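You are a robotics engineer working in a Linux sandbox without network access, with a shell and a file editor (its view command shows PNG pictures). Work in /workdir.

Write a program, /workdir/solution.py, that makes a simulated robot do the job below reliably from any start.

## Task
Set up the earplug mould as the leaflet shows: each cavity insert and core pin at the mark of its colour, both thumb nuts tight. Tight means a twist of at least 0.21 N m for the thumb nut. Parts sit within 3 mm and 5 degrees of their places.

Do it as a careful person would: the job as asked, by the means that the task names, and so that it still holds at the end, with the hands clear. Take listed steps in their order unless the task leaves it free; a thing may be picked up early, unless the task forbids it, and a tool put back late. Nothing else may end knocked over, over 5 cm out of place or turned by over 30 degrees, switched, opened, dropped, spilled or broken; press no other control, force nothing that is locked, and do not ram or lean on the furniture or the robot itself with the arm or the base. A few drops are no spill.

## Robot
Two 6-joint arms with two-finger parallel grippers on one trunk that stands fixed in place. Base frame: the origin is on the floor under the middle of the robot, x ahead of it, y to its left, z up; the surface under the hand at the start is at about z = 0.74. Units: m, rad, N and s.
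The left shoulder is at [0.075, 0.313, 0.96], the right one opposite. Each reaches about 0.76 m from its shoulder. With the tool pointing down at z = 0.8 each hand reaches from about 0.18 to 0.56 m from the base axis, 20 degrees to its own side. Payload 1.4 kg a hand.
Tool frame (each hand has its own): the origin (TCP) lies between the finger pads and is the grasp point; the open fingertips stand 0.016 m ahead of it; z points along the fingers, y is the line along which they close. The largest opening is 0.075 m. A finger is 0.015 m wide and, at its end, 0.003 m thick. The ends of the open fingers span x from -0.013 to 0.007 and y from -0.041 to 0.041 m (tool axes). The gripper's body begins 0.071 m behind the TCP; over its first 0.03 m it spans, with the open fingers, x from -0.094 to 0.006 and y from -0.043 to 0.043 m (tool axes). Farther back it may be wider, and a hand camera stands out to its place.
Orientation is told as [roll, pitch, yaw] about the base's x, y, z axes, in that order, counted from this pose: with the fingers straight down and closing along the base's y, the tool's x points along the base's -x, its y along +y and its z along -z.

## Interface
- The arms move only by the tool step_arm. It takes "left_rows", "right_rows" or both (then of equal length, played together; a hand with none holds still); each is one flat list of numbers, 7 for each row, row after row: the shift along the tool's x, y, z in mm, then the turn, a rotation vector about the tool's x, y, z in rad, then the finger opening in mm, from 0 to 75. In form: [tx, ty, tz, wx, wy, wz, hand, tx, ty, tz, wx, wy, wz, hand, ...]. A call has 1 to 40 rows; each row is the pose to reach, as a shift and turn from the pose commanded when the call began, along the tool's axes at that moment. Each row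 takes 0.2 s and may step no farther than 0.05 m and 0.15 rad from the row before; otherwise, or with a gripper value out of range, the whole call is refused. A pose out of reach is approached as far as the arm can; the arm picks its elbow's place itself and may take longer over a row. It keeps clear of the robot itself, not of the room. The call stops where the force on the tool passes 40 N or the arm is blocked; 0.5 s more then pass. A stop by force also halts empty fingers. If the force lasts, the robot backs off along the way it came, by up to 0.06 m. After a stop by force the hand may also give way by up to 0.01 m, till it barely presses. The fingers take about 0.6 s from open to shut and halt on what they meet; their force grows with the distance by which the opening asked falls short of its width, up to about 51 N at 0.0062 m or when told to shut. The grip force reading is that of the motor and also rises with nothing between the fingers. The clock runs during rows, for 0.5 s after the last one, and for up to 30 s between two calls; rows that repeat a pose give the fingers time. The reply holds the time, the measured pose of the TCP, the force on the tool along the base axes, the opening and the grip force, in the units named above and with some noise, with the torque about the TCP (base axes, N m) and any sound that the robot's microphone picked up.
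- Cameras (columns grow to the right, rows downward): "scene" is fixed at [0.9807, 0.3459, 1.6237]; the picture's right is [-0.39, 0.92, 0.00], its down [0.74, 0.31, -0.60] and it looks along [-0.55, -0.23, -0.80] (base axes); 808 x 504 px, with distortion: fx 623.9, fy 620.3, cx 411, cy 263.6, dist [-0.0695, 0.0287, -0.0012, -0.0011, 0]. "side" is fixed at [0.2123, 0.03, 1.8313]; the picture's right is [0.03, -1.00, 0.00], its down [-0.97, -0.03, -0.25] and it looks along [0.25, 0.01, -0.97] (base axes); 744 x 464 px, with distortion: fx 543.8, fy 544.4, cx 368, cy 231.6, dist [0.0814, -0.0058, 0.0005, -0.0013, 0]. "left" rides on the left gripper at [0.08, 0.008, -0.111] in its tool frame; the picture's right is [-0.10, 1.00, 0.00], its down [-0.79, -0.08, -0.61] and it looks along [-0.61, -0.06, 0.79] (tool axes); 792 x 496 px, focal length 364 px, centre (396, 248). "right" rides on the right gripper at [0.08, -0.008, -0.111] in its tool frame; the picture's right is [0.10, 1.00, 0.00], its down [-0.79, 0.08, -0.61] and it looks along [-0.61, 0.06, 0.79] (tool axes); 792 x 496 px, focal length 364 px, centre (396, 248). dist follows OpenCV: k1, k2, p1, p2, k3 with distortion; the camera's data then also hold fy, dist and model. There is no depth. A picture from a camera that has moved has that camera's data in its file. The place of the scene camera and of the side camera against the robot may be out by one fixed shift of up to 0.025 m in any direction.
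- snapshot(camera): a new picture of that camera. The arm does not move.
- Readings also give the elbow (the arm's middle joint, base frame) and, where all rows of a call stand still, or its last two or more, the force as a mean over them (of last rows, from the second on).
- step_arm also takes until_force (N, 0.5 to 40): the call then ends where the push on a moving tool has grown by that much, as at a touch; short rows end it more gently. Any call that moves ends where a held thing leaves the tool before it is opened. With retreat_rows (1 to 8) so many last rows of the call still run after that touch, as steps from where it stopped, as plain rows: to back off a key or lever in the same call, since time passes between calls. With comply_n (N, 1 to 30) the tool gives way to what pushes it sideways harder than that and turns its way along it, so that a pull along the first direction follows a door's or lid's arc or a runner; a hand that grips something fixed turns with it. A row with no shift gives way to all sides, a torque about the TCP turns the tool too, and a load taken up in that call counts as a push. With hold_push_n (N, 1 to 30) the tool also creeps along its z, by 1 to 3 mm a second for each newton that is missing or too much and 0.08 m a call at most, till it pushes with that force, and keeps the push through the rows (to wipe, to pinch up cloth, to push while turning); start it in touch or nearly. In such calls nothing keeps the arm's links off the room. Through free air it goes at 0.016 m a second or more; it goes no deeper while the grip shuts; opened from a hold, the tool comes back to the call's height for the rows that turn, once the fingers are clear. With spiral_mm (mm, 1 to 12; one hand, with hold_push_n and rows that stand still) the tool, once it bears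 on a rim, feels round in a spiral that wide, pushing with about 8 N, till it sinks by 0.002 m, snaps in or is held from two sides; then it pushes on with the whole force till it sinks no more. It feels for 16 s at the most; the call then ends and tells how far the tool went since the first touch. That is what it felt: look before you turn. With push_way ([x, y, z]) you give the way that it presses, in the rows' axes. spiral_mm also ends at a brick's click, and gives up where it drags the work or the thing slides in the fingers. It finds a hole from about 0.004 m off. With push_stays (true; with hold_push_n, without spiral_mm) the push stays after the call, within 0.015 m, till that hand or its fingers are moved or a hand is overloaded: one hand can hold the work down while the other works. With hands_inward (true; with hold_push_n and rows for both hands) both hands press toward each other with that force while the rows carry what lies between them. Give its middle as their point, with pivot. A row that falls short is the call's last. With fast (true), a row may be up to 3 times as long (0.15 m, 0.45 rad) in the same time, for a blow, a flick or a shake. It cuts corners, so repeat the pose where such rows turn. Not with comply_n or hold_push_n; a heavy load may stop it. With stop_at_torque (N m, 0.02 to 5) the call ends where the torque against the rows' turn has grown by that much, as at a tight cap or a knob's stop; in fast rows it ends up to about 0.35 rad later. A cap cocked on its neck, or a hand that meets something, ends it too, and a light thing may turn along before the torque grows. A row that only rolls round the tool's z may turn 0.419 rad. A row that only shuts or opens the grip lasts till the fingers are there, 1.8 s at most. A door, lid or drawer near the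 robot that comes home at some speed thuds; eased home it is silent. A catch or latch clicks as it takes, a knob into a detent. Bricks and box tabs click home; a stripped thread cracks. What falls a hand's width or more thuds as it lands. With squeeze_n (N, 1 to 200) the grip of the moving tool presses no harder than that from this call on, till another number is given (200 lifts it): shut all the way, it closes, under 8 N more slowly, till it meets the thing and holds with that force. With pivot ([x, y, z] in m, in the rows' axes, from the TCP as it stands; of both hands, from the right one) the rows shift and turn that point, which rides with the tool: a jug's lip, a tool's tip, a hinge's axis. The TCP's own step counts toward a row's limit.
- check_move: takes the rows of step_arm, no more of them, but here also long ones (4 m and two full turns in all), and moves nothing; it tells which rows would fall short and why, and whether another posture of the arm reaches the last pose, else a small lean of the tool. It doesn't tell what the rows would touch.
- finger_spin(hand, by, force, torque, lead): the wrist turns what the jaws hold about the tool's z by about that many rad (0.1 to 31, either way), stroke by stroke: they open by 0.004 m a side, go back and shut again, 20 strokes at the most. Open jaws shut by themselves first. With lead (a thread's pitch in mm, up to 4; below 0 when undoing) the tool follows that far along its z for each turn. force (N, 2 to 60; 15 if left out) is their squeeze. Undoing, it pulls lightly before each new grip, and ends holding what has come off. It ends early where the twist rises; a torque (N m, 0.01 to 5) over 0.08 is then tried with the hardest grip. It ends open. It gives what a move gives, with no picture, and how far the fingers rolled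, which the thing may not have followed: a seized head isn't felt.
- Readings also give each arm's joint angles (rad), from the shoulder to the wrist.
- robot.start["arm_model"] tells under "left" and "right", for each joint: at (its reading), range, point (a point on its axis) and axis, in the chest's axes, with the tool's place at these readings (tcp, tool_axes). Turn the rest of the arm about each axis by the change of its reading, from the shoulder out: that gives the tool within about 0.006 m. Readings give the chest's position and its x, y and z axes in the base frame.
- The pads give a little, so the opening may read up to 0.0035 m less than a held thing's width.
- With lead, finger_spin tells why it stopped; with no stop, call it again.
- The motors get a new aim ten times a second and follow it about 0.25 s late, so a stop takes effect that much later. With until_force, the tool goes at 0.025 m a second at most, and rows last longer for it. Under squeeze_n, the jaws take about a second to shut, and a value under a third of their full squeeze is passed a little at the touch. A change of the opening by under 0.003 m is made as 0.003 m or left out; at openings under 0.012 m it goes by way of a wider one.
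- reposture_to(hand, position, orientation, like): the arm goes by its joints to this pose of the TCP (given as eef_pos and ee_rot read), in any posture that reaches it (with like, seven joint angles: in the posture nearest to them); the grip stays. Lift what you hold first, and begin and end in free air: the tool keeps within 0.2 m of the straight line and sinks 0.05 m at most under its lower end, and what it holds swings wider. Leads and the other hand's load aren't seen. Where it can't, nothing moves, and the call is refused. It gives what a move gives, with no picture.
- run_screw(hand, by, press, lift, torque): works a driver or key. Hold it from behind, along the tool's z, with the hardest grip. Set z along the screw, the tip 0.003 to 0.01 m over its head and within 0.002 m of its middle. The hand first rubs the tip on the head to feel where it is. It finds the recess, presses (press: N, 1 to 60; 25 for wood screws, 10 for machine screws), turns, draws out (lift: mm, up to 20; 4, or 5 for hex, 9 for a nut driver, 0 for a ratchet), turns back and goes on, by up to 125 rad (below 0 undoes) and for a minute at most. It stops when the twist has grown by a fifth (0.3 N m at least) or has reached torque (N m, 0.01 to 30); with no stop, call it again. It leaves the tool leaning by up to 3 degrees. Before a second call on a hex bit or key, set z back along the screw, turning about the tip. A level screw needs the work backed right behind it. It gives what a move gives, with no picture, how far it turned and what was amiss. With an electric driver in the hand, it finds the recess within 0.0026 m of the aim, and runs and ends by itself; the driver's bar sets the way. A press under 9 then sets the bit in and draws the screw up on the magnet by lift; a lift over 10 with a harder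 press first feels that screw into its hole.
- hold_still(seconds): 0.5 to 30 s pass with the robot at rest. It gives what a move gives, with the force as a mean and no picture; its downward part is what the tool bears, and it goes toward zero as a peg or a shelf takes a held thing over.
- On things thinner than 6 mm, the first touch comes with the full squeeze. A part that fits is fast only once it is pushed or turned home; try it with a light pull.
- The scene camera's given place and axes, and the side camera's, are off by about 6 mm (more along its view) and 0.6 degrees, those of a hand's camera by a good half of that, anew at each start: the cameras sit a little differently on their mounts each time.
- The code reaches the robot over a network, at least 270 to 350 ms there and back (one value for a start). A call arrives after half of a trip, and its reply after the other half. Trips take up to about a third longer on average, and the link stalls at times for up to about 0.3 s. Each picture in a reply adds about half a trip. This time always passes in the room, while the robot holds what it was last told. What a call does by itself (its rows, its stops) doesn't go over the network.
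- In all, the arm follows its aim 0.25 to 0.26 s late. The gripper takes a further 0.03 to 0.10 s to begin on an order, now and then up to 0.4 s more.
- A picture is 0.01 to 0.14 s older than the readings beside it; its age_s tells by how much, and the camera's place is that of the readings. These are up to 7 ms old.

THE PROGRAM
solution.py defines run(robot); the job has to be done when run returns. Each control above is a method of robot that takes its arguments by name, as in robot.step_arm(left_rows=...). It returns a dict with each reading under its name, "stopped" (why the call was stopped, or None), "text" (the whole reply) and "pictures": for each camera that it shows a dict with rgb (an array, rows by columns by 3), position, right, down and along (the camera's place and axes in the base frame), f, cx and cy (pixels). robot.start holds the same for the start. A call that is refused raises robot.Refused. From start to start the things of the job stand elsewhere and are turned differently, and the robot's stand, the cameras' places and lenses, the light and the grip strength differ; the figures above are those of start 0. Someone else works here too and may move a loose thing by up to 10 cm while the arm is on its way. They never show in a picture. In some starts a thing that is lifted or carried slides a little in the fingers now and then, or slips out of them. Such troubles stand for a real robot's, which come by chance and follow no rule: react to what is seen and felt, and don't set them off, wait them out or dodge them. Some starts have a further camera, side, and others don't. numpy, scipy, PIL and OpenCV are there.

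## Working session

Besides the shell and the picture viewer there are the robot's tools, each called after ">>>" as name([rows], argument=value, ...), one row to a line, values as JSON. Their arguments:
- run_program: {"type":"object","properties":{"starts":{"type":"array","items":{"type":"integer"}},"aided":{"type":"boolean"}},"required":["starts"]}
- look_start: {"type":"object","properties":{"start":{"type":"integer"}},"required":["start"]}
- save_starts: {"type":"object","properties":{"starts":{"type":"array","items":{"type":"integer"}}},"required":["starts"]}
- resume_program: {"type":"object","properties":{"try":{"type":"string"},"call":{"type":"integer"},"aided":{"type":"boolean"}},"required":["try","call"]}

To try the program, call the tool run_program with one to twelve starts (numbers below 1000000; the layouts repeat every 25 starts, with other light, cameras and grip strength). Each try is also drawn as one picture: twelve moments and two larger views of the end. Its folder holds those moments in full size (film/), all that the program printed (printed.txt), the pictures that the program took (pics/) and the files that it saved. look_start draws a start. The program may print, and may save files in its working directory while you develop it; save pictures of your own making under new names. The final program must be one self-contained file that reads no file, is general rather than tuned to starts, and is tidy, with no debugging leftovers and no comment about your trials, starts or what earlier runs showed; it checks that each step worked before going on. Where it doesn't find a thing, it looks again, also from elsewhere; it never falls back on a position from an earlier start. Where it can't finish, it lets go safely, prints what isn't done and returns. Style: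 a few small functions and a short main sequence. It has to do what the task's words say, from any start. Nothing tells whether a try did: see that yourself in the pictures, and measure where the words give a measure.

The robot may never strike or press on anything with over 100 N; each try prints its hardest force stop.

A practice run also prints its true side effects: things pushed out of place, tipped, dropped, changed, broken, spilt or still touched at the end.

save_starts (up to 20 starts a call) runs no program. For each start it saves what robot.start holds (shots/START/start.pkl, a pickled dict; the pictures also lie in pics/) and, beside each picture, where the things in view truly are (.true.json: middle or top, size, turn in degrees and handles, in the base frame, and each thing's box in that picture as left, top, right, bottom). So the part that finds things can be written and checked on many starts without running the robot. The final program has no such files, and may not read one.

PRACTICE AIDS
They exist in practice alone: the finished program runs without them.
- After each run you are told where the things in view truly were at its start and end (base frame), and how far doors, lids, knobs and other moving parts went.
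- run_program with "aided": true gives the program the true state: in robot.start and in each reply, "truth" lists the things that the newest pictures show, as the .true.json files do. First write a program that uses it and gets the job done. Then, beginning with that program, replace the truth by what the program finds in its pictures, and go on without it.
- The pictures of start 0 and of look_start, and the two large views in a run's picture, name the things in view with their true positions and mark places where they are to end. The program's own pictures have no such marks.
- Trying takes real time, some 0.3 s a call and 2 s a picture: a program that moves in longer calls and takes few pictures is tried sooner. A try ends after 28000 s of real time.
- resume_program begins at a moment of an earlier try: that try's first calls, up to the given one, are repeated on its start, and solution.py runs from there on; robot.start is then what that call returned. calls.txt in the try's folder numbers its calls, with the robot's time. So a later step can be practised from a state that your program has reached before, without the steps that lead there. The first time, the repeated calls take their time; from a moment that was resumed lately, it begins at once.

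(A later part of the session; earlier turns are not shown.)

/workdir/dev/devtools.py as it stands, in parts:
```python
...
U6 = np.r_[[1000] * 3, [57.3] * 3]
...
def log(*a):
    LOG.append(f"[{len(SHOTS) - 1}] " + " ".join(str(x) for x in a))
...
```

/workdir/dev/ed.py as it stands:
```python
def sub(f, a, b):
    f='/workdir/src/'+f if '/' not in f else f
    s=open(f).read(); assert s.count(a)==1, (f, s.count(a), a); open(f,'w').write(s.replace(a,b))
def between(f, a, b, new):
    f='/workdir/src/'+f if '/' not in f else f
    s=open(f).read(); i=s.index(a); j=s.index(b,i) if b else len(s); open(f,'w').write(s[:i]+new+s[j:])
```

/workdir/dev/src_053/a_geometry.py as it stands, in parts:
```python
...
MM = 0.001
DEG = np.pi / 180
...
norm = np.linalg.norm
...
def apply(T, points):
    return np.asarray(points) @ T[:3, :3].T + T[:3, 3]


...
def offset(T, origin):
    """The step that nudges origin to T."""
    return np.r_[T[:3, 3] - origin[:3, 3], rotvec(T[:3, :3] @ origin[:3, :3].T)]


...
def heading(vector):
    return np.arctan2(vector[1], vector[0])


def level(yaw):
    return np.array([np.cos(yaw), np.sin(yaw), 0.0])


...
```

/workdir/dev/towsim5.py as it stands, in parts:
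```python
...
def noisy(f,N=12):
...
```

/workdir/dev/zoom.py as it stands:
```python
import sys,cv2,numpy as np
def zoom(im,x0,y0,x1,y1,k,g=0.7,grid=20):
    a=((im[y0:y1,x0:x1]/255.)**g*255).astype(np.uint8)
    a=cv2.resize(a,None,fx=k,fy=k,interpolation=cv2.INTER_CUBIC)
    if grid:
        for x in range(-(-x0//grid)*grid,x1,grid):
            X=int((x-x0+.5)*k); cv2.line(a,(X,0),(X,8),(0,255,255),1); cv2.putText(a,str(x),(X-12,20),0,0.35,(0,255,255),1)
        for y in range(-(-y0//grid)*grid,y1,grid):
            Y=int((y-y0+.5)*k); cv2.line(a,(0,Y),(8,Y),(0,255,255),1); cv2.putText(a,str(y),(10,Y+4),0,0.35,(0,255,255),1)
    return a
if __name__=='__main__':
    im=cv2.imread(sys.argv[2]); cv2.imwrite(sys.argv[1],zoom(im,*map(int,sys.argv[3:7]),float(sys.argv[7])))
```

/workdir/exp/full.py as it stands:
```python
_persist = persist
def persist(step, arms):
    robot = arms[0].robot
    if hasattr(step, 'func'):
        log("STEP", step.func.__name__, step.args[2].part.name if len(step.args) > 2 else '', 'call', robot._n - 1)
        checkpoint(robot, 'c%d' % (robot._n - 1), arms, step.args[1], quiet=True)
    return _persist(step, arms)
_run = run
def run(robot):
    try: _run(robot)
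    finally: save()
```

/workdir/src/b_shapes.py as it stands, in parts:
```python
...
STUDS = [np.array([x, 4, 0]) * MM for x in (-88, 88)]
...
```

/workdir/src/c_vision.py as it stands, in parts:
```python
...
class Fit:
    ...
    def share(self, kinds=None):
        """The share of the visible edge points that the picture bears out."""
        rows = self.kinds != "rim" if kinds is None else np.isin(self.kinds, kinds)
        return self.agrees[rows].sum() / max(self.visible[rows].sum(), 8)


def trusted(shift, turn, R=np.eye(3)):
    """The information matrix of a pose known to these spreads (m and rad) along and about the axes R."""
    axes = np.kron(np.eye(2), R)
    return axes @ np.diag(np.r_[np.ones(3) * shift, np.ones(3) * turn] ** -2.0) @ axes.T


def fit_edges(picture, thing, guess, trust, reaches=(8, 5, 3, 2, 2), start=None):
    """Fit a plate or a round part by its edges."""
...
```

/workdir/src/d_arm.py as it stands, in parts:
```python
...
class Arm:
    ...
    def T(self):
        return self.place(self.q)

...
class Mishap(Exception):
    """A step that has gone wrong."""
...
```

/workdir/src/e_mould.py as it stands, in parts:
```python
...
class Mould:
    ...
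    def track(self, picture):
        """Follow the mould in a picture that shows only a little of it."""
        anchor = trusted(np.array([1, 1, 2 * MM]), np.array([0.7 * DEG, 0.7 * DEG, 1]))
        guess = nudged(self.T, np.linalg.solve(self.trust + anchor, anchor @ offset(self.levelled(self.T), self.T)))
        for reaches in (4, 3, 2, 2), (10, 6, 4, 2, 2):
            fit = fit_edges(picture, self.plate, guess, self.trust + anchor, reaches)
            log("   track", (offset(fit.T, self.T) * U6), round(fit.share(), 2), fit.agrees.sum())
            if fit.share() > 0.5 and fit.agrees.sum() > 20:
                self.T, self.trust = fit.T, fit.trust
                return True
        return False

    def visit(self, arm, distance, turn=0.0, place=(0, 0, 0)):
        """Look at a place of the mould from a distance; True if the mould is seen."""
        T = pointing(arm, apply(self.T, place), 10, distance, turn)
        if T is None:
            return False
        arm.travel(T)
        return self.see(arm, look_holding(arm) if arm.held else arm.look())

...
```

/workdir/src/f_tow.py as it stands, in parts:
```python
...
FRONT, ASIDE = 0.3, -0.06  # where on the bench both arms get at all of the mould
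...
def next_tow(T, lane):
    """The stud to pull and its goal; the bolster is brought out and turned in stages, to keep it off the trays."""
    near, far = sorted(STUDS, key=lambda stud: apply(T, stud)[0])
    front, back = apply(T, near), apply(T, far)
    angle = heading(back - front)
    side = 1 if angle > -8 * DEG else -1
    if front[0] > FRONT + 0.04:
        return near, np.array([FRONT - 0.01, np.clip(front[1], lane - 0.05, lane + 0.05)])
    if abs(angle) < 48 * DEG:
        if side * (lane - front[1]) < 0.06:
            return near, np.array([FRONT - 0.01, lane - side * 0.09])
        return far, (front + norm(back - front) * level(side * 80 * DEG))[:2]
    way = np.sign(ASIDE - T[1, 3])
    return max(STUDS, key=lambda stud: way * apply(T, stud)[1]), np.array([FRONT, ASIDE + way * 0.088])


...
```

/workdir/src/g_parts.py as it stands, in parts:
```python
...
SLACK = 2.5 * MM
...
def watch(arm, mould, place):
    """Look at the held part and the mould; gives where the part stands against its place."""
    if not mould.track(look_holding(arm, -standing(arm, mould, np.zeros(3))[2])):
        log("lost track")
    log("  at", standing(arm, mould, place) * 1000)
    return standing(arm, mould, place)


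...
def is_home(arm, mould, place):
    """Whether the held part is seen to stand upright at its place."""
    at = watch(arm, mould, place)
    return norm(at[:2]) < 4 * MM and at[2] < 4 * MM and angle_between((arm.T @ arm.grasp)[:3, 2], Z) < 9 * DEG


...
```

```bash
cd /workdir; cat > /tmp/e1.py <<'EOF'
exec(open('/workdir/dev/ed.py').read())
between('e_mould.py','        for reaches in (4, 3, 2, 2), (10, 6, 4, 2, 2):','    def visit(', '''        fit = fit_edges(picture, self.plate, guess, self.trust + anchor, (4, 3, 2, 2))
        if fit.share() < 0.8:
            wide = fit_edges(picture, self.plate, guess, trusted(3 * MM, DEG) + anchor, (16, 12, 8, 5, 3, 2, 2))
            log("   narrow", round(fit.share(), 2), round(wide.share(), 2))
            fit = wide if wide.share() > fit.share() + 0.05 else fit
        log("   track", (offset(fit.T, self.T) * U6), round(fit.share(), 2), fit.agrees.sum())
        found = fit.share() > 0.5 and fit.agrees.sum() > 20
        if found:
            self.T, self.trust = fit.T, fit.trust
        return found

''')
sub('g_parts.py','''        log("lost track")
''','''        raise Mishap("the mould is lost from sight")
''')
sub('g_parts.py','and at[2] < 4 * MM and angle','and at[2] < SLACK and angle')
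EOF
python3 /tmp/e1.py
python3 - <<'EOF'
import re,glob,numpy as np
# final 'at' heights before release in natural runs
hs={}
for run in sorted(glob.glob('/workdir/runs/04[568]_*')+glob.glob('/workdir/runs/05[34]_*')):
    L=open(run+'/log.txt').read().split('\n'); cur=None; last=None
    for i,l in enumerate(L):
        m=re.search(r'STEP (\w+) (.*) call',l)
        if m: cur=m.group(2).split()[-1] if m.group(2).strip() else ''
        if ' down ' in l: last='down'
        if '  at [' in l and last=='down':
            v=[float(x) for x in l[l.index('at [')+4:-1].split()]; hs.setdefault(cur,[]).append(v+[int(run.split('start')[1])]); last=None
for k,v in hs.items():
    v=np.array(v); print(k,len(v),np.percentile(v[:,2],[0,5,50,95,100]).round(1),np.percentile(np.hypot(v[:,0],v[:,1]),[50,95,100]).round(1), v[v[:,2]>2].round(1).tolist())
EOF
cat > dev/towsim6.py <<'EOF'
exec(open('/workdir/dev/towsim5.py').read().split('for kw in eval')[0])
def make(D2=0.09,TH=0.06,A2=48,SW=80,S=-8,C=0.05,GX=None,GY=0.165):
    def f(T,lane):
        near, far = sorted(STUDS, key=lambda stud: apply(T, stud)[0])
        front, back = apply(T, near), apply(T, far)
        angle = heading(back - front)
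        if front[0] > FRONT + 0.04: return near, np.array([FRONT - 0.01, lane+np.clip(front[1]-lane,-C,C)]),1
        side = 1 if angle > S*DEG else -1
        if abs(angle) < A2*DEG:
            if side*(front[1]-lane) > -TH: return near, np.array([FRONT - 0.01, lane-side*D2]),2
            if GX: return far, np.array([GX, front[1]+side*GY]),3
            return far, (front + norm(back - front) * level(side*SW * DEG))[:2],3
        way = np.sign(ASIDE - T[1, 3])
        return max(STUDS, key=lambda stud: way * apply(T, stud)[1]), np.array([FRONT, ASIDE + way * 0.088]),4
    return f
for kw in eval(sys.argv[1]):
    print(kw,end=' '); noisy(make(**kw))
EOF
python3 dev/towsim6.py "[{},dict(GX=0.3),dict(GX=0.29),dict(GX=0.3,GY=0.15),dict(GX=0.3,GY=0.176),dict(GX=0.29,GY=0.15)]"; cat /tmp/chk.py
```

```text
insert 147 [-0.9 -0.4  0.2  0.6  1.8] [0.5 0.8 1.4] []
nut 108 [-1.5 -0.9  0.  27.7 31. ] [1.  4.9 6.1] [[1.0, 2.2, 27.2, 36.0], [3.3, 2.3, 22.1, 39.0], [-1.4, -1.7, 27.4, 40.0], [-0.4, -4.1, 27.8, 41.0], [4.1, 3.6, 20.0, 42.0], [0.7, -1.8, 23.6, 43.0], [-3.4, -0.2, 23.2, 44.0], [-0.6, -3.3, 24.0, 45.0], [0.7, 0.2, 28.2, 46.0], [1.6, -1.6, 21.8, 54.0], [5.5, -2.5, 20.3, 67.0], [-3.1, 0.2, 27.1, 47.0], [0.6, -4.6, 31.0, 48.0], [-5.2, -2.3, 23.1, 49.0], [2.8, -3.6, 19.8, 50.0], [-1.1, 0.5, 27.0, 51.0], [0.3, -1.4, 30.2, 52.0], [3.6, -4.0, 20.9, 53.0], [0.6, -1.8, 27.7, 55.0], [4.1, -1.3, 21.4, 56.0], [1.4, -3.4, 24.6, 57.0], [-0.4, 0.2, 27.9, 62.0], [1.9, 3.5, 23.8, 63.0], [-0.2, -0.7, 24.1, 64.0], [0.2, 0.3, 27.2, 65.0], [-2.6, 1.0, 24.6, 66.0], [2.6, -4.3, 20.3, 68.0], [-1.3, -2.5, 27.7, 69.0], [0.9, -2.7, 24.8, 70.0], [-0.7, -3.9, 20.2, 79.0], [4.6, -3.3, 25.0, 82.0], [-1.0, 0.3, 24.4, 83.0], [-2.5, -2.2, 25.6, 90.0], [1.8, -2.3, 23.2, 91.0], [-3.0, 0.1, 24.3, 92.0], [-2.8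, -0.5, 25.9, 97.0]]
pin 146 [-1.1 -0.8 -0.1  0.7 42.4] [0.7 1.7 3.6] [[-2.6, 0.8, 40.6, 82.0], [1.5, -1.4, 40.0, 90.0], [-2.5, 2.6, 42.4, 91.0]]
nozzle 38 [-1.  -0.9 -0.4 28.5 31.2] [0.8 2.8 3.5] [[2.7, 0.2, 28.5, 82.0], [1.3, -2.9, 31.2, 92.0], [-3.4, 0.8, 28.6, 97.0], [1.3, 1.6, 3.3, 97.0]]
lid 7 [33.9 34.1 35.2 36.7 37.2] [46.6 47.5 47.6] [[-1.7, 46.9, 34.5, 44.0], [1.0, 46.5, 35.2, 48.0], [1.2, 46.6, 35.6, 52.0], [0.4, 47.3, 33.9, 65.0], [-0.5, 47.6, 35.1, 65.0], [-0.5, 45.7, 35.6, 65.0], [-0.7, 44.4, 37.2, 65.0]]
{} insert [15. 19. 25.] plate [ 3.  8. 22.] touch 0.0 minx 173.0 tows [  0  15  19  60 191   3] {}
{'GX': 0.3} insert [17. 19. 26.] plate [11. 16. 24.] touch 0.0 minx 155.0 tows [  0  18  12 106 151   1] {}
{'GX': 0.29} insert [18. 20. 26.] plate [14. 16. 21.] touch 0.0 minx 156.0 tows [  0  18  11 110 148   1] {}
{'GX': 0.3, 'GY': 0.15} insert [18. 20. 26.] plate [10. 15. 21.] touch 0.0 minx 156.0 tows [  0  18  11 115 142   2] {}
{'GX': 0.3, 'GY': 0.176} insert [16. 20. 26.] plate [ 9. 16. 21.] touch 0.0 minx 159.0 tows [  0  18  14  88 168] {}
{'GX': 0.29, 'GY': 0.15} insert [16. 20. 26.] plate [13. 17. 19.] touch 0.0 minx 140.0 tows [  0  14  11 141 120   2] {}
__name__='x'
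exec(open('/workdir/dev/towsim2.py').read())
for i,(arms,T,trays) in enumerate(L):
    lane=np.mean([t[1,3] for t in trays]) if len(trays)==2 else T[1,3]; out=[]
    for k in range(8):
        if stretch(arms,T)<1: break
        stud,goal=next_tow(T,lane); ps=trail(T,stud,goal)
        try: arm,yaw,lean=plan_tow(arms,ps,stud); out.append(arm.side[0]+str(lean))
        except Mishap: out.append('STUCK')
        T=ps[-1]
    print(i,' '.join(out),(T[:2,3]*1000).round().astype(int),round(heading(T[:3,0])/DEG),end=' | ')
```

```bash
cd /workdir; python3 dev/towsim6.py "[dict(SW=84),dict(SW=88),dict(GX=0.31,GY=0.176),dict(GX=0.305,GY=0.176),dict(GX=0.3,GY=0.186),dict(GX=0.31,GY=0.186),dict(GX=0.3,GY=0.2),dict(GX=0.31,GY=0.17)]"
```

```text
{'SW': 84} insert [17. 19. 26.] plate [ 4. 11. 24.] touch 0.0 minx 166.0 tows [  0  21   8  79 179   1] {}
{'SW': 88} insert [18. 19. 26.] plate [ 9. 16. 22.] touch 0.0 minx 156.0 tows [  0  18  13  90 167] {}
{'GX': 0.31, 'GY': 0.176} insert [17. 20. 26.] plate [ 2. 14. 24.] touch 0.0 minx 167.0 tows [  0  19  11  77 180   1] {}
{'GX': 0.305, 'GY': 0.176} insert [17. 19. 26.] plate [ 4. 15. 22.] touch 0.0 minx 164.0 tows [  0  17  10  87 173   1] {}
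{'GX': 0.3, 'GY': 0.186} insert [18. 20. 26.] plate [ 9. 15. 22.] touch 0.0 minx 159.0 tows [  0  17   8  78 185] {}
{'GX': 0.31, 'GY': 0.186} insert [15. 19. 25.] plate [ 7. 12. 21.] touch 0.0 minx 173.0 tows [  0  17  14  58 199] {}
{'GX': 0.3, 'GY': 0.2} insert [16. 19. 26.] plate [ 8. 15. 20.] touch 0.0 minx 166.0 tows [  0  19  10  44 215] {}
{'GX': 0.31, 'GY': 0.17} insert [17. 19. 26.] plate [ 5. 15. 22.] touch 0.0 minx 170.0 tows [  0  17  11  84 176] {}
```

```bash
cd /workdir; cat > /tmp/e2.py <<'EOF'
exec(open('/workdir/dev/ed.py').read())
sub('f_tow.py','return far, (front + norm(back - front) * level(side * 80 * DEG))[:2]','return far, np.array([FRONT, front[1] + side * 0.19])')
EOF
python3 /tmp/e2.py; dev/build.sh exp/full.py; python3 /tmp/chk.py; echo
```

```text
0 l5 l5 l5 r5 [294 -60] -89 | 1 r5 r5 r5 r5 [303 -60] 91 | 2 l10 l5 r5 [293   7] 83 | 3 r5 r5 r5 [287  -2] -96 | 4 l30 r5 l5 r5 [295 -60] -89 | 5 r5 r5 r5 [294 -14] 83 | 6 l5 l5 r5 [286  -3] -97 | 7 l5 [363 -16] -32 | 8 r5 [377 -82] -7 | 9 r5 r5 l5 r5 [303 -60] 91 | 10 l5 l5 l5 [294  10] 97 | 11 l5 l5 l5 r5 [295 -60] -89 | 12 r5 r5 r10 r5 [302 -60] 91 | 13 r5 r5 [ 361 -114] -146 | 14 l5 l5 l5 r5 [293 -60] -88 | 15 l10 l5 l5 r5 [303 -60] 91 | 16 l5 l5 l5 r5 [291 -60] -87 | 17 l5 l5 l5 r5 [298 -60] 94 | 18 l5 l5 l5 r5 [294 -60] -89 | 19 l5 l5 l5 r5 [300 -60] 92 | 20 r5 r5 r5 [285   5] -97 | 21 l5 l5 l5 r5 [302 -60] 91 | 22 l5 l5 l5 r5 [300 -60] 93 | 23 l5 l5 l5 r5 [303 -60] 91 | 24 l5 l5 l5 r5 [294 -60] -89 | 
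```

>>> run_program(starts=[108,117,122,115,104,109,112,123])

```text
start 108: the program ran to its end; ended at 1669 s after 872 calls; force stops 0; side effects: none; picture: runs/055_start108/film.png
truly, at the start (base frame, m): mould bolster middle [0.505, -0.093, 0.773], turned -16.0 degrees; cavity insert middle [0.457, 0.09, 0.758], turned -83.0 degrees; core pin middle [0.578, 0.088, 0.764], turned -83.0 degrees; cavity insert middle [0.446, 0.186, 0.758], turned -83.0 degrees; core pin middle [0.533, 0.083, 0.764], turned -83.0 degrees; cavity insert middle [0.463, 0.042, 0.758], turned -83.0 degrees; core pin middle [0.569, 0.167, 0.764], turned -83.0 degrees; cavity insert middle [0.452, 0.138, 0.758], turned -83.0 degrees; core pin middle [0.524, 0.162, 0.764], turned -83.0 degrees; mould lid plate middle [0.533, -0.355, 0.761], turned -91.0 degrees; filling nozzle middle [0.433, -0.354, 0.76], turned -91.0 degrees; thumb nut middle [0.433, -0.294, 0.752], turned -91.0 degrees; thumb nut middle [0.482, -0.516, 0.748], turned -114.0 degrees; plate tray middle [0.483, -0.354, 0.748], turned -91.0 degrees; insert tray middle [0.509, 0.12, 0.754], turned -83.0 degrees
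truly, at the end (base frame, m): mould bolster middle [0.388, -0.073, 0.773], turned -24.0 degrees; cavity insert middle [0.343, -0.056, 0.768], turned -177.0 degrees; core pin middle [0.344, -0.056, 0.788], turned -172.0 degrees; cavity insert middle [0.373, -0.069, 0.768], turned -118.0 degrees; core pin middle [0.373, -0.069, 0.788], turned -178.0 degrees; cavity insert middle [0.402, -0.082, 0.768], turned -79.0 degrees; core pin middle [0.402, -0.082, 0.788], turned -179.0 degrees; cavity insert middle [0.431, -0.095, 0.768], turned -99.0 degrees; core pin middle [0.432, -0.095, 0.788], turned -156.0 degrees; mould lid plate middle [0.39, -0.07, 0.787], turned -24.0 degrees; filling nozzle middle [0.396, -0.054, 0.798], turned -15.0 degrees; thumb nut middle [0.47, -0.105, 0.8], turned -91.0 degrees; thumb nut middle [0.309, -0.034, 0.8], turned -62.0 degrees; plate tray middle [0.483, -0.354, 0.748], turned -91.0 degrees; insert tray middle [0.509, 0.12, 0.754], turned -83.0 degrees
thumb nut tight: the wrist reads 0.47 N m
thumb nut tight: the wrist reads 0.51 N m
the mould is set up

start 117: the program ran to its end; ended at 1892 s after 920 calls; force stops 0; side effects: none; picture: runs/055_start117/film.png
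truly, at the start (base frame, m): mould bolster middle [0.526, 0.044, 0.773], turned 144.0 degrees; cavity insert middle [0.465, 0.261, 0.758], turned -90.0 degrees; core pin middle [0.585, 0.245, 0.764], turned -90.0 degrees; cavity insert middle [0.465, 0.357, 0.758], turned -90.0 degrees; core pin middle [0.54, 0.245, 0.764], turned -90.0 degrees; cavity insert middle [0.465, 0.213, 0.758], turned -90.0 degrees; core pin middle [0.585, 0.325, 0.764], turned -90.0 degrees; cavity insert middle [0.465, 0.309, 0.758], turned -90.0 degrees; core pin middle [0.54, 0.325, 0.764], turned -90.0 degrees; mould lid plate middle [0.52, -0.185, 0.761], turned -86.0 degrees; filling nozzle middle [0.42, -0.191, 0.76], turned -86.0 degrees; thumb nut middle [0.416, -0.131, 0.752], turned -86.0 degrees; thumb nut middle [0.424, -0.311, 0.75], turned 70.0 degrees; plate tray middle [0.47, -0.188, 0.748], turned -87.0 degrees; insert tray middle [0.52, 0.285, 0.754], turned -90.0 degrees
truly, at the end (base frame, m): mould bolster middle [0.3, -0.054, 0.773], turned 96.0 degrees; cavity insert middle [0.308, -0.102, 0.768], turned -104.0 degrees; core pin middle [0.308, -0.102, 0.788], turned 158.0 degrees; cavity insert middle [0.304, -0.07, 0.768], turned -156.0 degrees; core pin middle [0.305, -0.07, 0.788], turned 150.0 degrees; cavity insert middle [0.301, -0.038, 0.768], turned -133.0 degrees; core pin middle [0.301, -0.038, 0.788], turned 130.0 degrees; cavity insert middle [0.297, -0.006, 0.768], turned -175.0 degrees; core pin middle [0.297, -0.007, 0.788], turned 173.0 degrees; mould lid plate middle [0.297, -0.055, 0.787], turned 97.0 degrees; filling nozzle middle [0.28, -0.057, 0.798], turned 25.0 degrees; thumb nut middle [0.306, -0.142, 0.8], turned -115.0 degrees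; thumb nut middle [0.286, 0.033, 0.8], turned 95.0 degrees; insert tray middle [0.52, 0.285, 0.754], turned -90.0 degrees; plate tray middle [0.47, -0.188, 0.748], turned -87.0 degrees
thumb nut tight: the wrist reads 0.47 N m
thumb nut tight: the wrist reads 0.53 N m
the mould is set up

start 122: the program ran to its end; ended at 1895 s after 908 calls; force stops 0; side effects: none; picture: runs/055_start122/film.png
truly, at the start (base frame, m): mould bolster middle [0.534, 0.093, 0.773], turned 98.0 degrees; cavity insert middle [0.465, 0.311, 0.758], turned -90.0 degrees; core pin middle [0.585, 0.295, 0.764], turned -90.0 degrees; cavity insert middle [0.465, 0.407, 0.758], turned -90.0 degrees; core pin middle [0.54, 0.295, 0.764], turned -90.0 degrees; cavity insert middle [0.465, 0.263, 0.758], turned -90.0 degrees; core pin middle [0.585, 0.375, 0.764], turned -90.0 degrees; cavity insert middle [0.465, 0.359, 0.758], turned -90.0 degrees; core pin middle [0.54, 0.375, 0.764], turned -90.0 degrees; mould lid plate middle [0.551, -0.154, 0.761], turned -85.0 degrees; filling nozzle middle [0.451, -0.163, 0.76], turned -85.0 degrees; thumb nut middle [0.446, -0.103, 0.752], turned -85.0 degrees; thumb nut middle [0.475, -0.236, 0.752], turned -43.0 degrees; plate tray middle [0.501, -0.159, 0.748], turned -85.0 degrees; insert tray middle [0.52, 0.335, 0.754], turned -90.0 degrees
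truly, at the end (base frame, m): mould bolster middle [0.299, -0.065, 0.773], turned 96.0 degrees; cavity insert middle [0.306, -0.112, 0.768], turned -52.0 degrees; core pin middle [0.307, -0.113, 0.788], turned 150.0 degrees; cavity insert middle [0.303, -0.081, 0.768], turned 176.0 degrees; core pin middle [0.303, -0.082, 0.788], turned -149.0 degrees; cavity insert middle [0.3, -0.049, 0.768], turned 178.0 degrees; core pin middle [0.3, -0.049, 0.788], turned 114.0 degrees; cavity insert middle [0.296, -0.017, 0.768], turned 176.0 degrees; core pin middle [0.296, -0.018, 0.788], turned -174.0 degrees; mould lid plate middle [0.295, -0.066, 0.787], turned 96.0 degrees; filling nozzle middle [0.279, -0.068, 0.798], turned 22.0 degrees; thumb nut middle [0.285, 0.022, 0.8], turned -89.0 degrees; thumb nut middle [0.304, -0.153, 0.8], turned -43.0 degrees; insert tray middle [0.52, 0.335, 0.754], turned -90.0 degrees; plate tray middle [0.501, -0.159, 0.748], turned -85.0 degrees
thumb nut tight: the wrist reads 0.49 N m
thumb nut tight: the wrist reads 0.48 N m
the mould is set up

start 115: the program ran to its end; ended at 1816 s after 938 calls; force stops 0; side effects: none; picture: runs/055_start115/film.png
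truly, at the start (base frame, m): mould bolster middle [0.545, 0.064, 0.773], turned 32.0 degrees; cavity insert middle [0.445, 0.251, 0.758], turned -89.0 degrees; core pin middle [0.566, 0.237, 0.764], turned -89.0 degrees; cavity insert middle [0.443, 0.347, 0.758], turned -89.0 degrees; core pin middle [0.521, 0.236, 0.764], turned -89.0 degrees; cavity insert middle [0.447, 0.203, 0.758], turned -89.0 degrees; core pin middle [0.564, 0.317, 0.764], turned -89.0 degrees; cavity insert middle [0.444, 0.299, 0.758], turned -89.0 degrees; core pin middle [0.519, 0.316, 0.764], turned -89.0 degrees; mould lid plate middle [0.57, -0.215, 0.761], turned -90.0 degrees; filling nozzle middle [0.47, -0.215, 0.76], turned -90.0 degrees; thumb nut middle [0.47, -0.155, 0.752], turned -90.0 degrees; thumb nut middle [0.475, -0.294, 0.752], turned 29.0 degrees; plate tray middle [0.52, -0.215, 0.748], turned -90.0 degrees; insert tray middle [0.5, 0.276, 0.754], turned -89.0 degrees
truly, at the end (base frame, m): mould bolster middle [0.354, -0.066, 0.773], turned 61.0 degrees; cavity insert middle [0.333, -0.109, 0.768], turned -107.0 degrees; core pin middle [0.333, -0.109, 0.788], turned -140.0 degrees; cavity insert middle [0.348, -0.081, 0.768], turned 157.0 degrees; core pin middle [0.349, -0.082, 0.788], turned 146.0 degrees; cavity insert middle [0.364, -0.053, 0.768], turned 146.0 degrees; core pin middle [0.364, -0.053, 0.788], turned -111.0 degrees; cavity insert middle [0.379, -0.025, 0.768], turned -48.0 degrees; core pin middle [0.38, -0.026, 0.788], turned 153.0 degrees; mould lid plate middle [0.351, -0.064, 0.787], turned 61.0 degrees; filling nozzle middle [0.337, -0.056, 0.798], turned -121.0 degrees; thumb nut middle [0.308, -0.141, 0.8], turned -156.0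 degrees; thumb nut middle [0.394, 0.013, 0.8], turned 8.0 degrees; insert tray middle [0.5, 0.276, 0.754], turned -89.0 degrees; plate tray middle [0.52, -0.215, 0.748], turned -90.0 degrees
thumb nut tight: the wrist reads 0.50 N m
thumb nut tight: the wrist reads 0.53 N m
the mould is set up

start 104: the program ran to its end; ended at 1925 s after 979 calls; force stops 1, the hardest at 40 N; side effects: none; picture: runs/055_start104/film.png
truly, at the start (base frame, m): mould bolster middle [0.548, 0.047, 0.773], turned -97.0 degrees; cavity insert middle [0.465, 0.261, 0.758], turned -90.0 degrees; core pin middle [0.585, 0.245, 0.764], turned -90.0 degrees; cavity insert middle [0.465, 0.357, 0.758], turned -90.0 degrees; core pin middle [0.54, 0.245, 0.764], turned -90.0 degrees; cavity insert middle [0.465, 0.213, 0.758], turned -90.0 degrees; core pin middle [0.585, 0.325, 0.764], turned -90.0 degrees; cavity insert middle [0.465, 0.309, 0.758], turned -90.0 degrees; core pin middle [0.54, 0.325, 0.764], turned -90.0 degrees; mould lid plate middle [0.57, -0.215, 0.761], turned -90.0 degrees; filling nozzle middle [0.47, -0.215, 0.76], turned -90.0 degrees; thumb nut middle [0.47, -0.155, 0.752], turned -90.0 degrees; thumb nut middle [0.489, -0.336, 0.75], turned -119.0 degrees; plate tray middle [0.52, -0.215, 0.748], turned -90.0 degrees; insert tray middle [0.52, 0.285, 0.754], turned -90.0 degrees
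truly, at the end (base frame, m): mould bolster middle [0.297, -0.056, 0.773], turned -83.0 degrees; cavity insert middle [0.29, -0.009, 0.768], turned -156.0 degrees; core pin middle [0.29, -0.009, 0.788], turned -166.0 degrees; cavity insert middle [0.293, -0.041, 0.768], turned -148.0 degrees; core pin middle [0.294, -0.041, 0.788], turned -166.0 degrees; cavity insert middle [0.297, -0.073, 0.768], turned -124.0 degrees; core pin middle [0.298, -0.072, 0.788], turned 121.0 degrees; cavity insert middle [0.301, -0.105, 0.768], turned -152.0 degrees; core pin middle [0.302, -0.104, 0.788], turned -169.0 degrees; mould lid plate middle [0.302, -0.056, 0.787], turned -83.0 degrees; filling nozzle middle [0.319, -0.054, 0.798], turned -40.0 degrees; thumb nut middle [0.291, 0.031, 0.8], turned -100.0 degrees; thumb nut middle [0.312, -0.143, 0.8], turned -119.0 degrees; insert tray middle [0.521, 0.283, 0.754], turned -89.0 degrees; plate tray middle [0.52, -0.215, 0.748], turned -90.0 degrees
trouble: the right arm fell short
thumb nut tight: the wrist reads 0.52 N m
thumb nut tight: the wrist reads 0.51 N m
the mould is set up

start 109: the program ran to its end; ended at 1851 s after 907 calls; force stops 0; side effects: none; picture: runs/055_start109/film.png
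truly, at the start (base frame, m): mould bolster middle [0.488, 0.033, 0.773], turned 48.0 degrees; cavity insert middle [0.449, 0.243, 0.758], turned -92.0 degrees; core pin middle [0.569, 0.223, 0.764], turned -92.0 degrees; cavity insert middle [0.453, 0.339, 0.758], turned -92.0 degrees; core pin middle [0.524, 0.225, 0.764], turned -92.0 degrees; cavity insert middle [0.448, 0.195, 0.758], turned -92.0 degrees; core pin middle [0.571, 0.303, 0.764], turned -92.0 degrees; cavity insert middle [0.451, 0.291, 0.758], turned -92.0 degrees; core pin middle [0.526, 0.305, 0.764], turned -92.0 degrees; mould lid plate middle [0.558, -0.229, 0.761], turned -98.0 degrees; filling nozzle middle [0.459, -0.214, 0.76], turned -99.0 degrees; thumb nut middle [0.468, -0.155, 0.752], turned -99.0 degrees; thumb nut middle [0.439, -0.332, 0.75], turned 150.0 degrees; plate tray middle [0.509, -0.221, 0.748], turned -99.0 degrees; insert tray middle [0.505, 0.265, 0.754], turned -92.0 degrees
truly, at the end (base frame, m): mould bolster middle [0.293, -0.063, 0.773], turned 97.0 degrees; cavity insert middle [0.301, -0.11, 0.768], turned -51.0 degrees; core pin middle [0.301, -0.111, 0.788], turned 179.0 degrees; cavity insert middle [0.297, -0.078, 0.768], turned 164.0 degrees; core pin middle [0.297, -0.078, 0.788], turned 161.0 degrees; cavity insert middle [0.293, -0.047, 0.768], turned -173.0 degrees; core pin middle [0.293, -0.047, 0.788], turned 171.0 degrees; cavity insert middle [0.29, -0.015, 0.768], turned -174.0 degrees; core pin middle [0.29, -0.015, 0.788], turned -177.0 degrees; mould lid plate middle [0.289, -0.064, 0.787], turned 97.0 degrees; filling nozzle middle [0.272, -0.065, 0.798], turned 28.0 degrees; thumb nut middle [0.299, -0.151, 0.8], turned -110.0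 degrees; thumb nut middle [0.279, 0.024, 0.8], turned 165.0 degrees; insert tray middle [0.505, 0.266, 0.754], turned -92.0 degrees; plate tray middle [0.509, -0.22, 0.748], turned -99.0 degrees
thumb nut tight: the wrist reads 0.48 N m
thumb nut tight: the wrist reads 0.51 N m
the mould is set up

start 112: the program ran to its end; ended at 1879 s after 946 calls; force stops 0; side effects: none; picture: runs/055_start112/film.png
truly, at the start (base frame, m): mould bolster middle [0.535, -0.005, 0.773], turned 25.0 degrees; cavity insert middle [0.457, 0.237, 0.758], turned -94.0 degrees; core pin middle [0.576, 0.213, 0.764], turned -94.0 degrees; cavity insert middle [0.464, 0.333, 0.758], turned -94.0 degrees; core pin middle [0.531, 0.216, 0.764], turned -94.0 degrees; cavity insert middle [0.454, 0.189, 0.758], turned -94.0 degrees; core pin middle [0.581, 0.293, 0.764], turned -94.0 degrees; cavity insert middle [0.461, 0.285, 0.758], turned -94.0 degrees; core pin middle [0.537, 0.296, 0.764], turned -94.0 degrees; mould lid plate middle [0.563, -0.214, 0.761], turned -87.0 degrees; filling nozzle middle [0.463, -0.219, 0.76], turned -87.0 degrees; thumb nut middle [0.46, -0.159, 0.752], turned -87.0 degrees; thumb nut middle [0.472, -0.368, 0.748], turned 169.0 degrees; plate tray middle [0.513, -0.217, 0.748], turned -87.0 degrees; insert tray middle [0.514, 0.257, 0.754], turned -94.0 degrees
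truly, at the end (base frame, m): mould bolster middle [0.292, -0.05, 0.773], turned 88.0 degrees; cavity insert middle [0.293, -0.099, 0.768], turned -94.0 degrees; core pin middle [0.293, -0.099, 0.788], turned 158.0 degrees; cavity insert middle [0.294, -0.067, 0.768], turned -178.0 degrees; core pin middle [0.294, -0.067, 0.788], turned 178.0 degrees; cavity insert middle [0.295, -0.034, 0.768], turned -145.0 degrees; core pin middle [0.295, -0.035, 0.788], turned 130.0 degrees; cavity insert middle [0.295, -0.003, 0.768], turned 154.0 degrees; core pin middle [0.295, -0.003, 0.788], turned 172.0 degrees; mould lid plate middle [0.288, -0.051, 0.787], turned 89.0 degrees; filling nozzle middle [0.271, -0.05, 0.798], turned 75.0 degrees; thumb nut middle [0.286, -0.138, 0.8], turned -107.0 degrees; thumb nut middle [0.291, 0.038, 0.8], turned -171.0 degrees; insert tray middle [0.514, 0.257, 0.754], turned -94.0 degrees; plate tray middle [0.513, -0.217, 0.748], turned -87.0 degrees
thumb nut tight: the wrist reads 0.54 N m
thumb nut tight: the wrist reads 0.51 N m
trouble: the place of the nozzle is out of reach
the mould is set up

start 123: the program ran to its end; ended at 1970 s after 975 calls; force stops 0; side effects: none; picture: runs/055_start123/film.png
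truly, at the start (base frame, m): mould bolster middle [0.54, 0.124, 0.773], turned 7.0 degrees; cavity insert middle [0.502, 0.281, 0.758], turned -88.0 degrees; core pin middle [0.623, 0.269, 0.764], turned -88.0 degrees; cavity insert middle [0.499, 0.377, 0.758], turned -88.0 degrees; core pin middle [0.578, 0.267, 0.764], turned -88.0 degrees; cavity insert middle [0.504, 0.233, 0.758], turned -88.0 degrees; core pin middle [0.62, 0.349, 0.764], turned -88.0 degrees; cavity insert middle [0.501, 0.329, 0.758], turned -88.0 degrees; core pin middle [0.575, 0.347, 0.764], turned -88.0 degrees; mould lid plate middle [0.617, -0.159, 0.761], turned -87.0 degrees; filling nozzle middle [0.517, -0.165, 0.76], turned -87.0 degrees; thumb nut middle [0.514, -0.105, 0.752], turned -87.0 degrees; thumb nut middle [0.528, -0.251, 0.752], turned -15.0 degrees; insert tray middle [0.557, 0.307, 0.754], turned -88.0 degrees; plate tray middle [0.567, -0.162, 0.748], turned -87.0 degrees
truly, at the end (base frame, m): mould bolster middle [0.308, -0.061, 0.773], turned 95.0 degrees; cavity insert middle [0.314, -0.109, 0.768], turned -95.0 degrees; core pin middle [0.315, -0.109, 0.788], turned 168.0 degrees; cavity insert middle [0.311, -0.077, 0.768], turned -168.0 degrees; core pin middle [0.312, -0.077, 0.788], turned -151.0 degrees; cavity insert middle [0.309, -0.045, 0.768], turned -134.0 degrees; core pin middle [0.309, -0.045, 0.788], turned 141.0 degrees; cavity insert middle [0.306, -0.013, 0.768], turned 165.0 degrees; core pin middle [0.307, -0.014, 0.788], turned -176.0 degrees; mould lid plate middle [0.304, -0.061, 0.787], turned 95.0 degrees; filling nozzle middle [0.518, -0.165, 0.76], turned -87.0 degrees; thumb nut middle [0.297, 0.026, 0.8], turned -87.0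 degrees; thumb nut middle [0.311, -0.149, 0.8], turned -1.0 degrees; insert tray middle [0.557, 0.307, 0.754], turned -88.0 degrees; plate tray middle [0.568, -0.162, 0.748], turned -87.0 degrees
trouble: a pose is out of reach
thumb nut tight: the wrist reads 0.46 N m
thumb nut tight: the wrist reads 0.45 N m
trouble: the place of the nozzle is out of reach
trouble: the place of the nozzle is out of reach
trouble: the place of the nozzle is out of reach
trouble: the place of the nozzle is out of reach
trouble: the place of the nozzle is out of reach
trouble: the place of the nozzle is out of reach
not done: nozzle
```

```bash
cd /workdir; grep -n -E "STEP|TROUBLE|STOP" runs/055_start123/log.txt | tail -32; tail -30 runs/055_start123/log.txt; grep -n -B25 -A12 "TROUBLE" runs/055_start112/log.txt | cut -c1-190
```

```text
1:[-1] STEP calibrate  call 0
7:[7] STEP calibrate  call 15
13:[15] STEP bring_near  call 30
51:[28] STEP fit_part green insert call 108
91:[42] STEP fit_part blue insert call 144
130:[55] STEP fit_part red insert call 177
170:[68] STEP fit_part purple insert call 212
211:[81] STEP fit_lid lid call 248
219:[86] TROUBLE a pose is out of reach
235:[89] STEP fit_nut thumb nut call 281
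418:[117] STEP fit_nut thumb nut call 513
598:[144] STEP fit_part green pin call 726
636:[159] STEP fit_part blue pin call 771
673:[173] STEP fit_part red pin call 809
718:[186] STEP fit_part purple pin call 846
755:[199] STEP fit_part nozzle call 883
760:[201] TROUBLE the place of the nozzle is out of reach
769:[206] TROUBLE the place of the nozzle is out of reach
776:[210] TROUBLE the place of the nozzle is out of reach
783:[214] TROUBLE the place of the nozzle is out of reach
789:[218] TROUBLE the place of the nozzle is out of reach
796:[222] TROUBLE the place of the nozzle is out of reach
[206]    blob 580 0.93 [ 511.97 -167.09  737.6     0.      0.      1.  ]
[206]    blob 87 0 False
[206] TROUBLE the place of the nozzle is out of reach
[207]    learn 17 1.3 [-0.05  0.01  0.05  0.82 -0.5   0.03] [ 0.01  4.02  4.24 47.32 11.87 18.54]
[208]    learn 18 0.9 [-0.6  -0.03 -0.63 -0.61  0.71  0.02] [ 0.01  5.09  4.03 46.27 12.72 18.51]
[209]    track [ 0.23  0.08 -0.05  0.11 -0.09  0.01] 0.88 211
[209]  seated [6.06 0.35]
[210]    blob 354 0.95 [ 509.94 -169.07  738.89    0.      0.      1.  ]
[210]    blob 73 0 False
[210] TROUBLE the place of the nozzle is out of reach
[211]    learn 19 1.4 [ 0.12  0.15 -0.12  0.66 -0.8   0.09] [ 0.01  5.31  4.3  45.88 12.75 18.53]
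[212]    learn 20 1.2 [ 0.02 -1.32 -0.67 -1.05  0.52 -0.01] [ 0.02  6.39  3.39 47.02 10.54 18.66]
[213]    narrow 0.79 0.76
[213]    track [ 0.2   0.05  0.21  0.1  -0.23  0.04] 0.79 193
[213]  seated [0.12 0.54]
[214]    blob 367 0.9 [ 532.23 -158.3   748.3    -0.86   -0.38    0.33]
[214] TROUBLE the place of the nozzle is out of reach
[215]    learn 21 1.3 [ 0.05  0.5   0.1   0.65 -0.41 -0.25] [ 0.02  5.74  3.22 47.49 10.82 19.  ]
[216]    learn 22 0.9 [-0.61 -0.26 -0.24 -0.3   0.74  0.32] [ 0.02  6.67  3.31 46.78 11.64 19.19]
[217]    track [ 0.24  0.11  0.02  0.12 -0.02 -0.02] 0.87 212
[217]  seated [-0.13  0.48]
[218]    blob 380 0.89 [ 509.52 -168.69  739.02    0.      0.      1.  ]
[218] TROUBLE the place of the nozzle is out of reach
[219]    learn 23 1.3 [-0.    0.42 -0.01  0.44 -0.53 -0.04] [ 0.02  6.82  3.43 46.81 11.81 19.33]
[220]    learn 24 1.2 [ 0.39 -0.56 -0.36 -1.04  0.67 -0.04] [ 0.03  7.05  2.35 48.47 10.64 19.86]
[221]    narrow 0.76 0.76
[221]    track [ 0.14 -0.01  0.22  0.18 -0.03  0.1 ] 0.76 180
[221]  seated [11.17  0.57]
[222]    blob 371 0.95 [ 509.   -167.35  739.11    0.      0.      1.  ]
[222] TROUBLE the place of the nozzle is out of reach
725-[191]    learn 14 0.9 [ 0.86 -0.31 -1.12  0.05  0.63  0.48] [  0.05 -11.2   18.58  28.76  34.51 -28.26]
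726-[192]    held [ 0.05  0.09 -0.04 -0.    0.06  0.  ] 0.94
727-[192]    track [-0.27 -0.14 -1.16 -0.15 -0.16 -0.06] 0.91 213
728-[192]   at [-0.45 -0.89 43.14]
729-[193]    held [ 0.02  0.01 -0.06  0.02 -0.02 -0.01] 0.97
730-[193]    track [-0.12 -0.22 -0.84 -0.07 -0.11  0.04] 0.94 199
731-[193]   at [1.16 0.17 5.68]
732-[194]    held [-0.05 -0.02 -0.01  0.05 -0.08 -0.03] 0.91
733-[194]    track [-0.56 -0.54  0.06 -0.06 -0.16 -0.03] 0.93 188
734-[194]   at [0.91 0.36 2.46]
735-[194]    trim 7 [0.14 0.14 0.01]
736-[195]    held [ 0.08 -0.04 -0.05 -0.04  0.04  0.02] 0.94
737-[195]    track [-0.64 -0.33 -0.13 -0.11 -0.07 -0.03] 0.95 158
738-[195]   at [ 2.03  0.65 -4.85]
739-[195]   touch -4.846173948754914
740-[195]    seek [ 2.03  0.65 -4.85] 1.5
741-[195]    down 0.794817774410518 0.10108864556904879
742-[195]    down 0.10108864556904879 0.04678224131645509
743-[196]    held [-0.05 -0.02 -0.03 -0.02  0.06  0.01] 0.85
744-[196]    track [-0.24 -0.14 -0.67  0.17  0.07 -0.05] 0.93 139
745-[196]   at [0.25 0.24 0.63]
746-[197]    track [ 0.01  0.11  1.   -0.1   0.22 -0.03] 0.92 210
747-[197]  seated [0.77 1.98]
748-[197] STEP fit_part nozzle call 882
749-[198]    blob 414 0.92 [ 481.41 -222.14  740.59    0.      0.      1.  ]
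750:[198] TROUBLE the place of the nozzle is out of reach
751-[199]    learn 15 1.2 [ 1.13  2.08  1.18 -0.14  1.03 -0.55] [ -0.05  -2.11 -11.03 -54.72   2.74 -12.95]
752-[200]    learn 16 0.9 [-0.2   0.57 -0.82 -0.09  1.15  0.22] [ -0.06  -1.17  -8.41 -57.53   3.03 -12.85]
753-[201]    track [-0.04  0.02  0.17  0.05  0.09  0.04] 0.9 208
754-[201]  seated [9.3  0.41]
755-[202]    blob 86 0 False
756-[202]    blob 411 0.92 [ 479.74 -221.26  741.37    0.      0.      1.  ]
757-[202]   plan nozzle [ 479.74 -221.26  741.37] [0. 0. 1.] clear 24.7 turn -25 slant 25 [ 0.41 -0.11 -0.91]
758-[203]    blob 1609 1.02 [ 480.47 -220.3   745.34    0.      0.      1.  ]
759-[203]    blob 480 0 False
760-[203]    blob 325 0 False
761-[204]   near nozzle [ 480.41 -220.04  745.14] [ 0. -0.  1.] 0.92
762-[205]   near nozzle [ 480.74 -220.43  744.79] [0.01 0.   1.  ] 0.96
```

```bash
cd /workdir; cat dev/lib.py; cat dev/z2.py; ls runs/055_start123
```

```text
import sys,glob,pickle,json,time
exec(''.join(open(f).read() for f in sorted(glob.glob('/workdir/src/*.py'))))
np.set_printoptions(precision=3,suppress=True,linewidth=170)
def campose(pic): return pose(Rotation.from_matrix(np.array([pic['right'],pic['down'],pic['along']]).T).as_matrix(),pic['position'])
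def read_pose(r,side): return pose(Rotation.from_euler('xyz',r[side+'_ee_rot']).as_matrix()@DOWN,r[side+'_eef_pos'])
def render(pic,fits=(),box=None,k=1,pts=()):
    a=(np.clip(pic.rgb*.65,0,1)**.7*255).astype(np.uint8)[...,::-1]
    x0,y0,x1,y1=box or (0,0,792,496)
    a=cv2.resize(a[y0:y1,x0:x1],None,fx=k,fy=k,interpolation=cv2.INTER_CUBIC).copy()
    def dot(u,c): cv2.circle(a,tuple(np.clip(np.round((u-[x0,y0]+.5)*k-.5),-9e3,9e3).astype(int).tolist()),1 if k>1.5 else 0,c,-1)
    for f in fits:
        if f is None: continue
        for u,v,g in zip(f.seen,f.visible,f.agrees):
            if v: dot(u,(0,255,0) if g else (0,0,255))
    for P in pts:
        for u in pic.project(P): dot(u,(0,255,255))
    return a
def tile(ims,cols,out):
    ims=list(ims)
    while len(ims)%cols: ims.append(ims[0]*0)
    cv2.imwrite(out,np.vstack([np.hstack(ims[i:i+cols]) for i in range(0,len(ims),cols)]))
U6 = np.r_[[1000] * 3, [57.3] * 3]
def log(*a): pass
class FakeRobot:
    def __init__(s,n): s.start=pickle.load(open(f'/workdir/shots/{n}/start.pkl','rb'))
def things(n):
    out={}
    for f in glob.glob(f'/workdir/shots/{n}/pics/*.true.json'):
        for t in json.load(open(f))['things']: out[(t['name'],tuple(t['centre']))]=t
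    return list(out.values())
exec(open('/workdir/dev/lib.py').read())
sys.path.insert(0,'/workdir/dev')
from zoom import zoom
def load(run):
    S=pickle.load(open(run+'/shots.pkl','rb'))
    fs=sorted(f for f in glob.glob(run+'/pics/*.png') if not f.split('/')[-1].startswith('000'))
    fs=[f for f in fs if f.endswith(('left.png','right.png'))]
    fs.sort(key=lambda f:int(f.split('/')[-1].split('_')[0]))
    for s,f in zip(S,fs[-len(S):]): s['file']=f
    return S
def pic(s):
    d=json.load(open(s['file'][:-4]+'.json'));d['rgb']=cv2.imread(s['file'])[...,::-1]
    p=Picture(d,s['camera']);p.hidden=p.covered([apply(s['T'],x) for x in finger_solids(s['opening'])]);return p
if __name__=='__main__':
    S=load('runs/010_start0')
    for s in S: print(s['n'],s['file'][-14:],s['opening'],s['T'][:3,3])
    ims=[zoom(cv2.imread(S[n]['file']),345,130,445,270,4,0.6,10) for n in (8,9,10,11,15,16,17,18)]
    tile(ims,4,'view/a.png')
c0.pkl
c108.pkl
c144.pkl
c15.pkl
c177.pkl
c212.pkl
c248.pkl
c281.pkl
c30.pkl
c513.pkl
c726.pkl
c771.pkl
c809.pkl
c846.pkl
c883.pkl
calls.txt
film
film.png
log.txt
moves.pkl
pics
printed.txt
shots.pkl
solution.py
```

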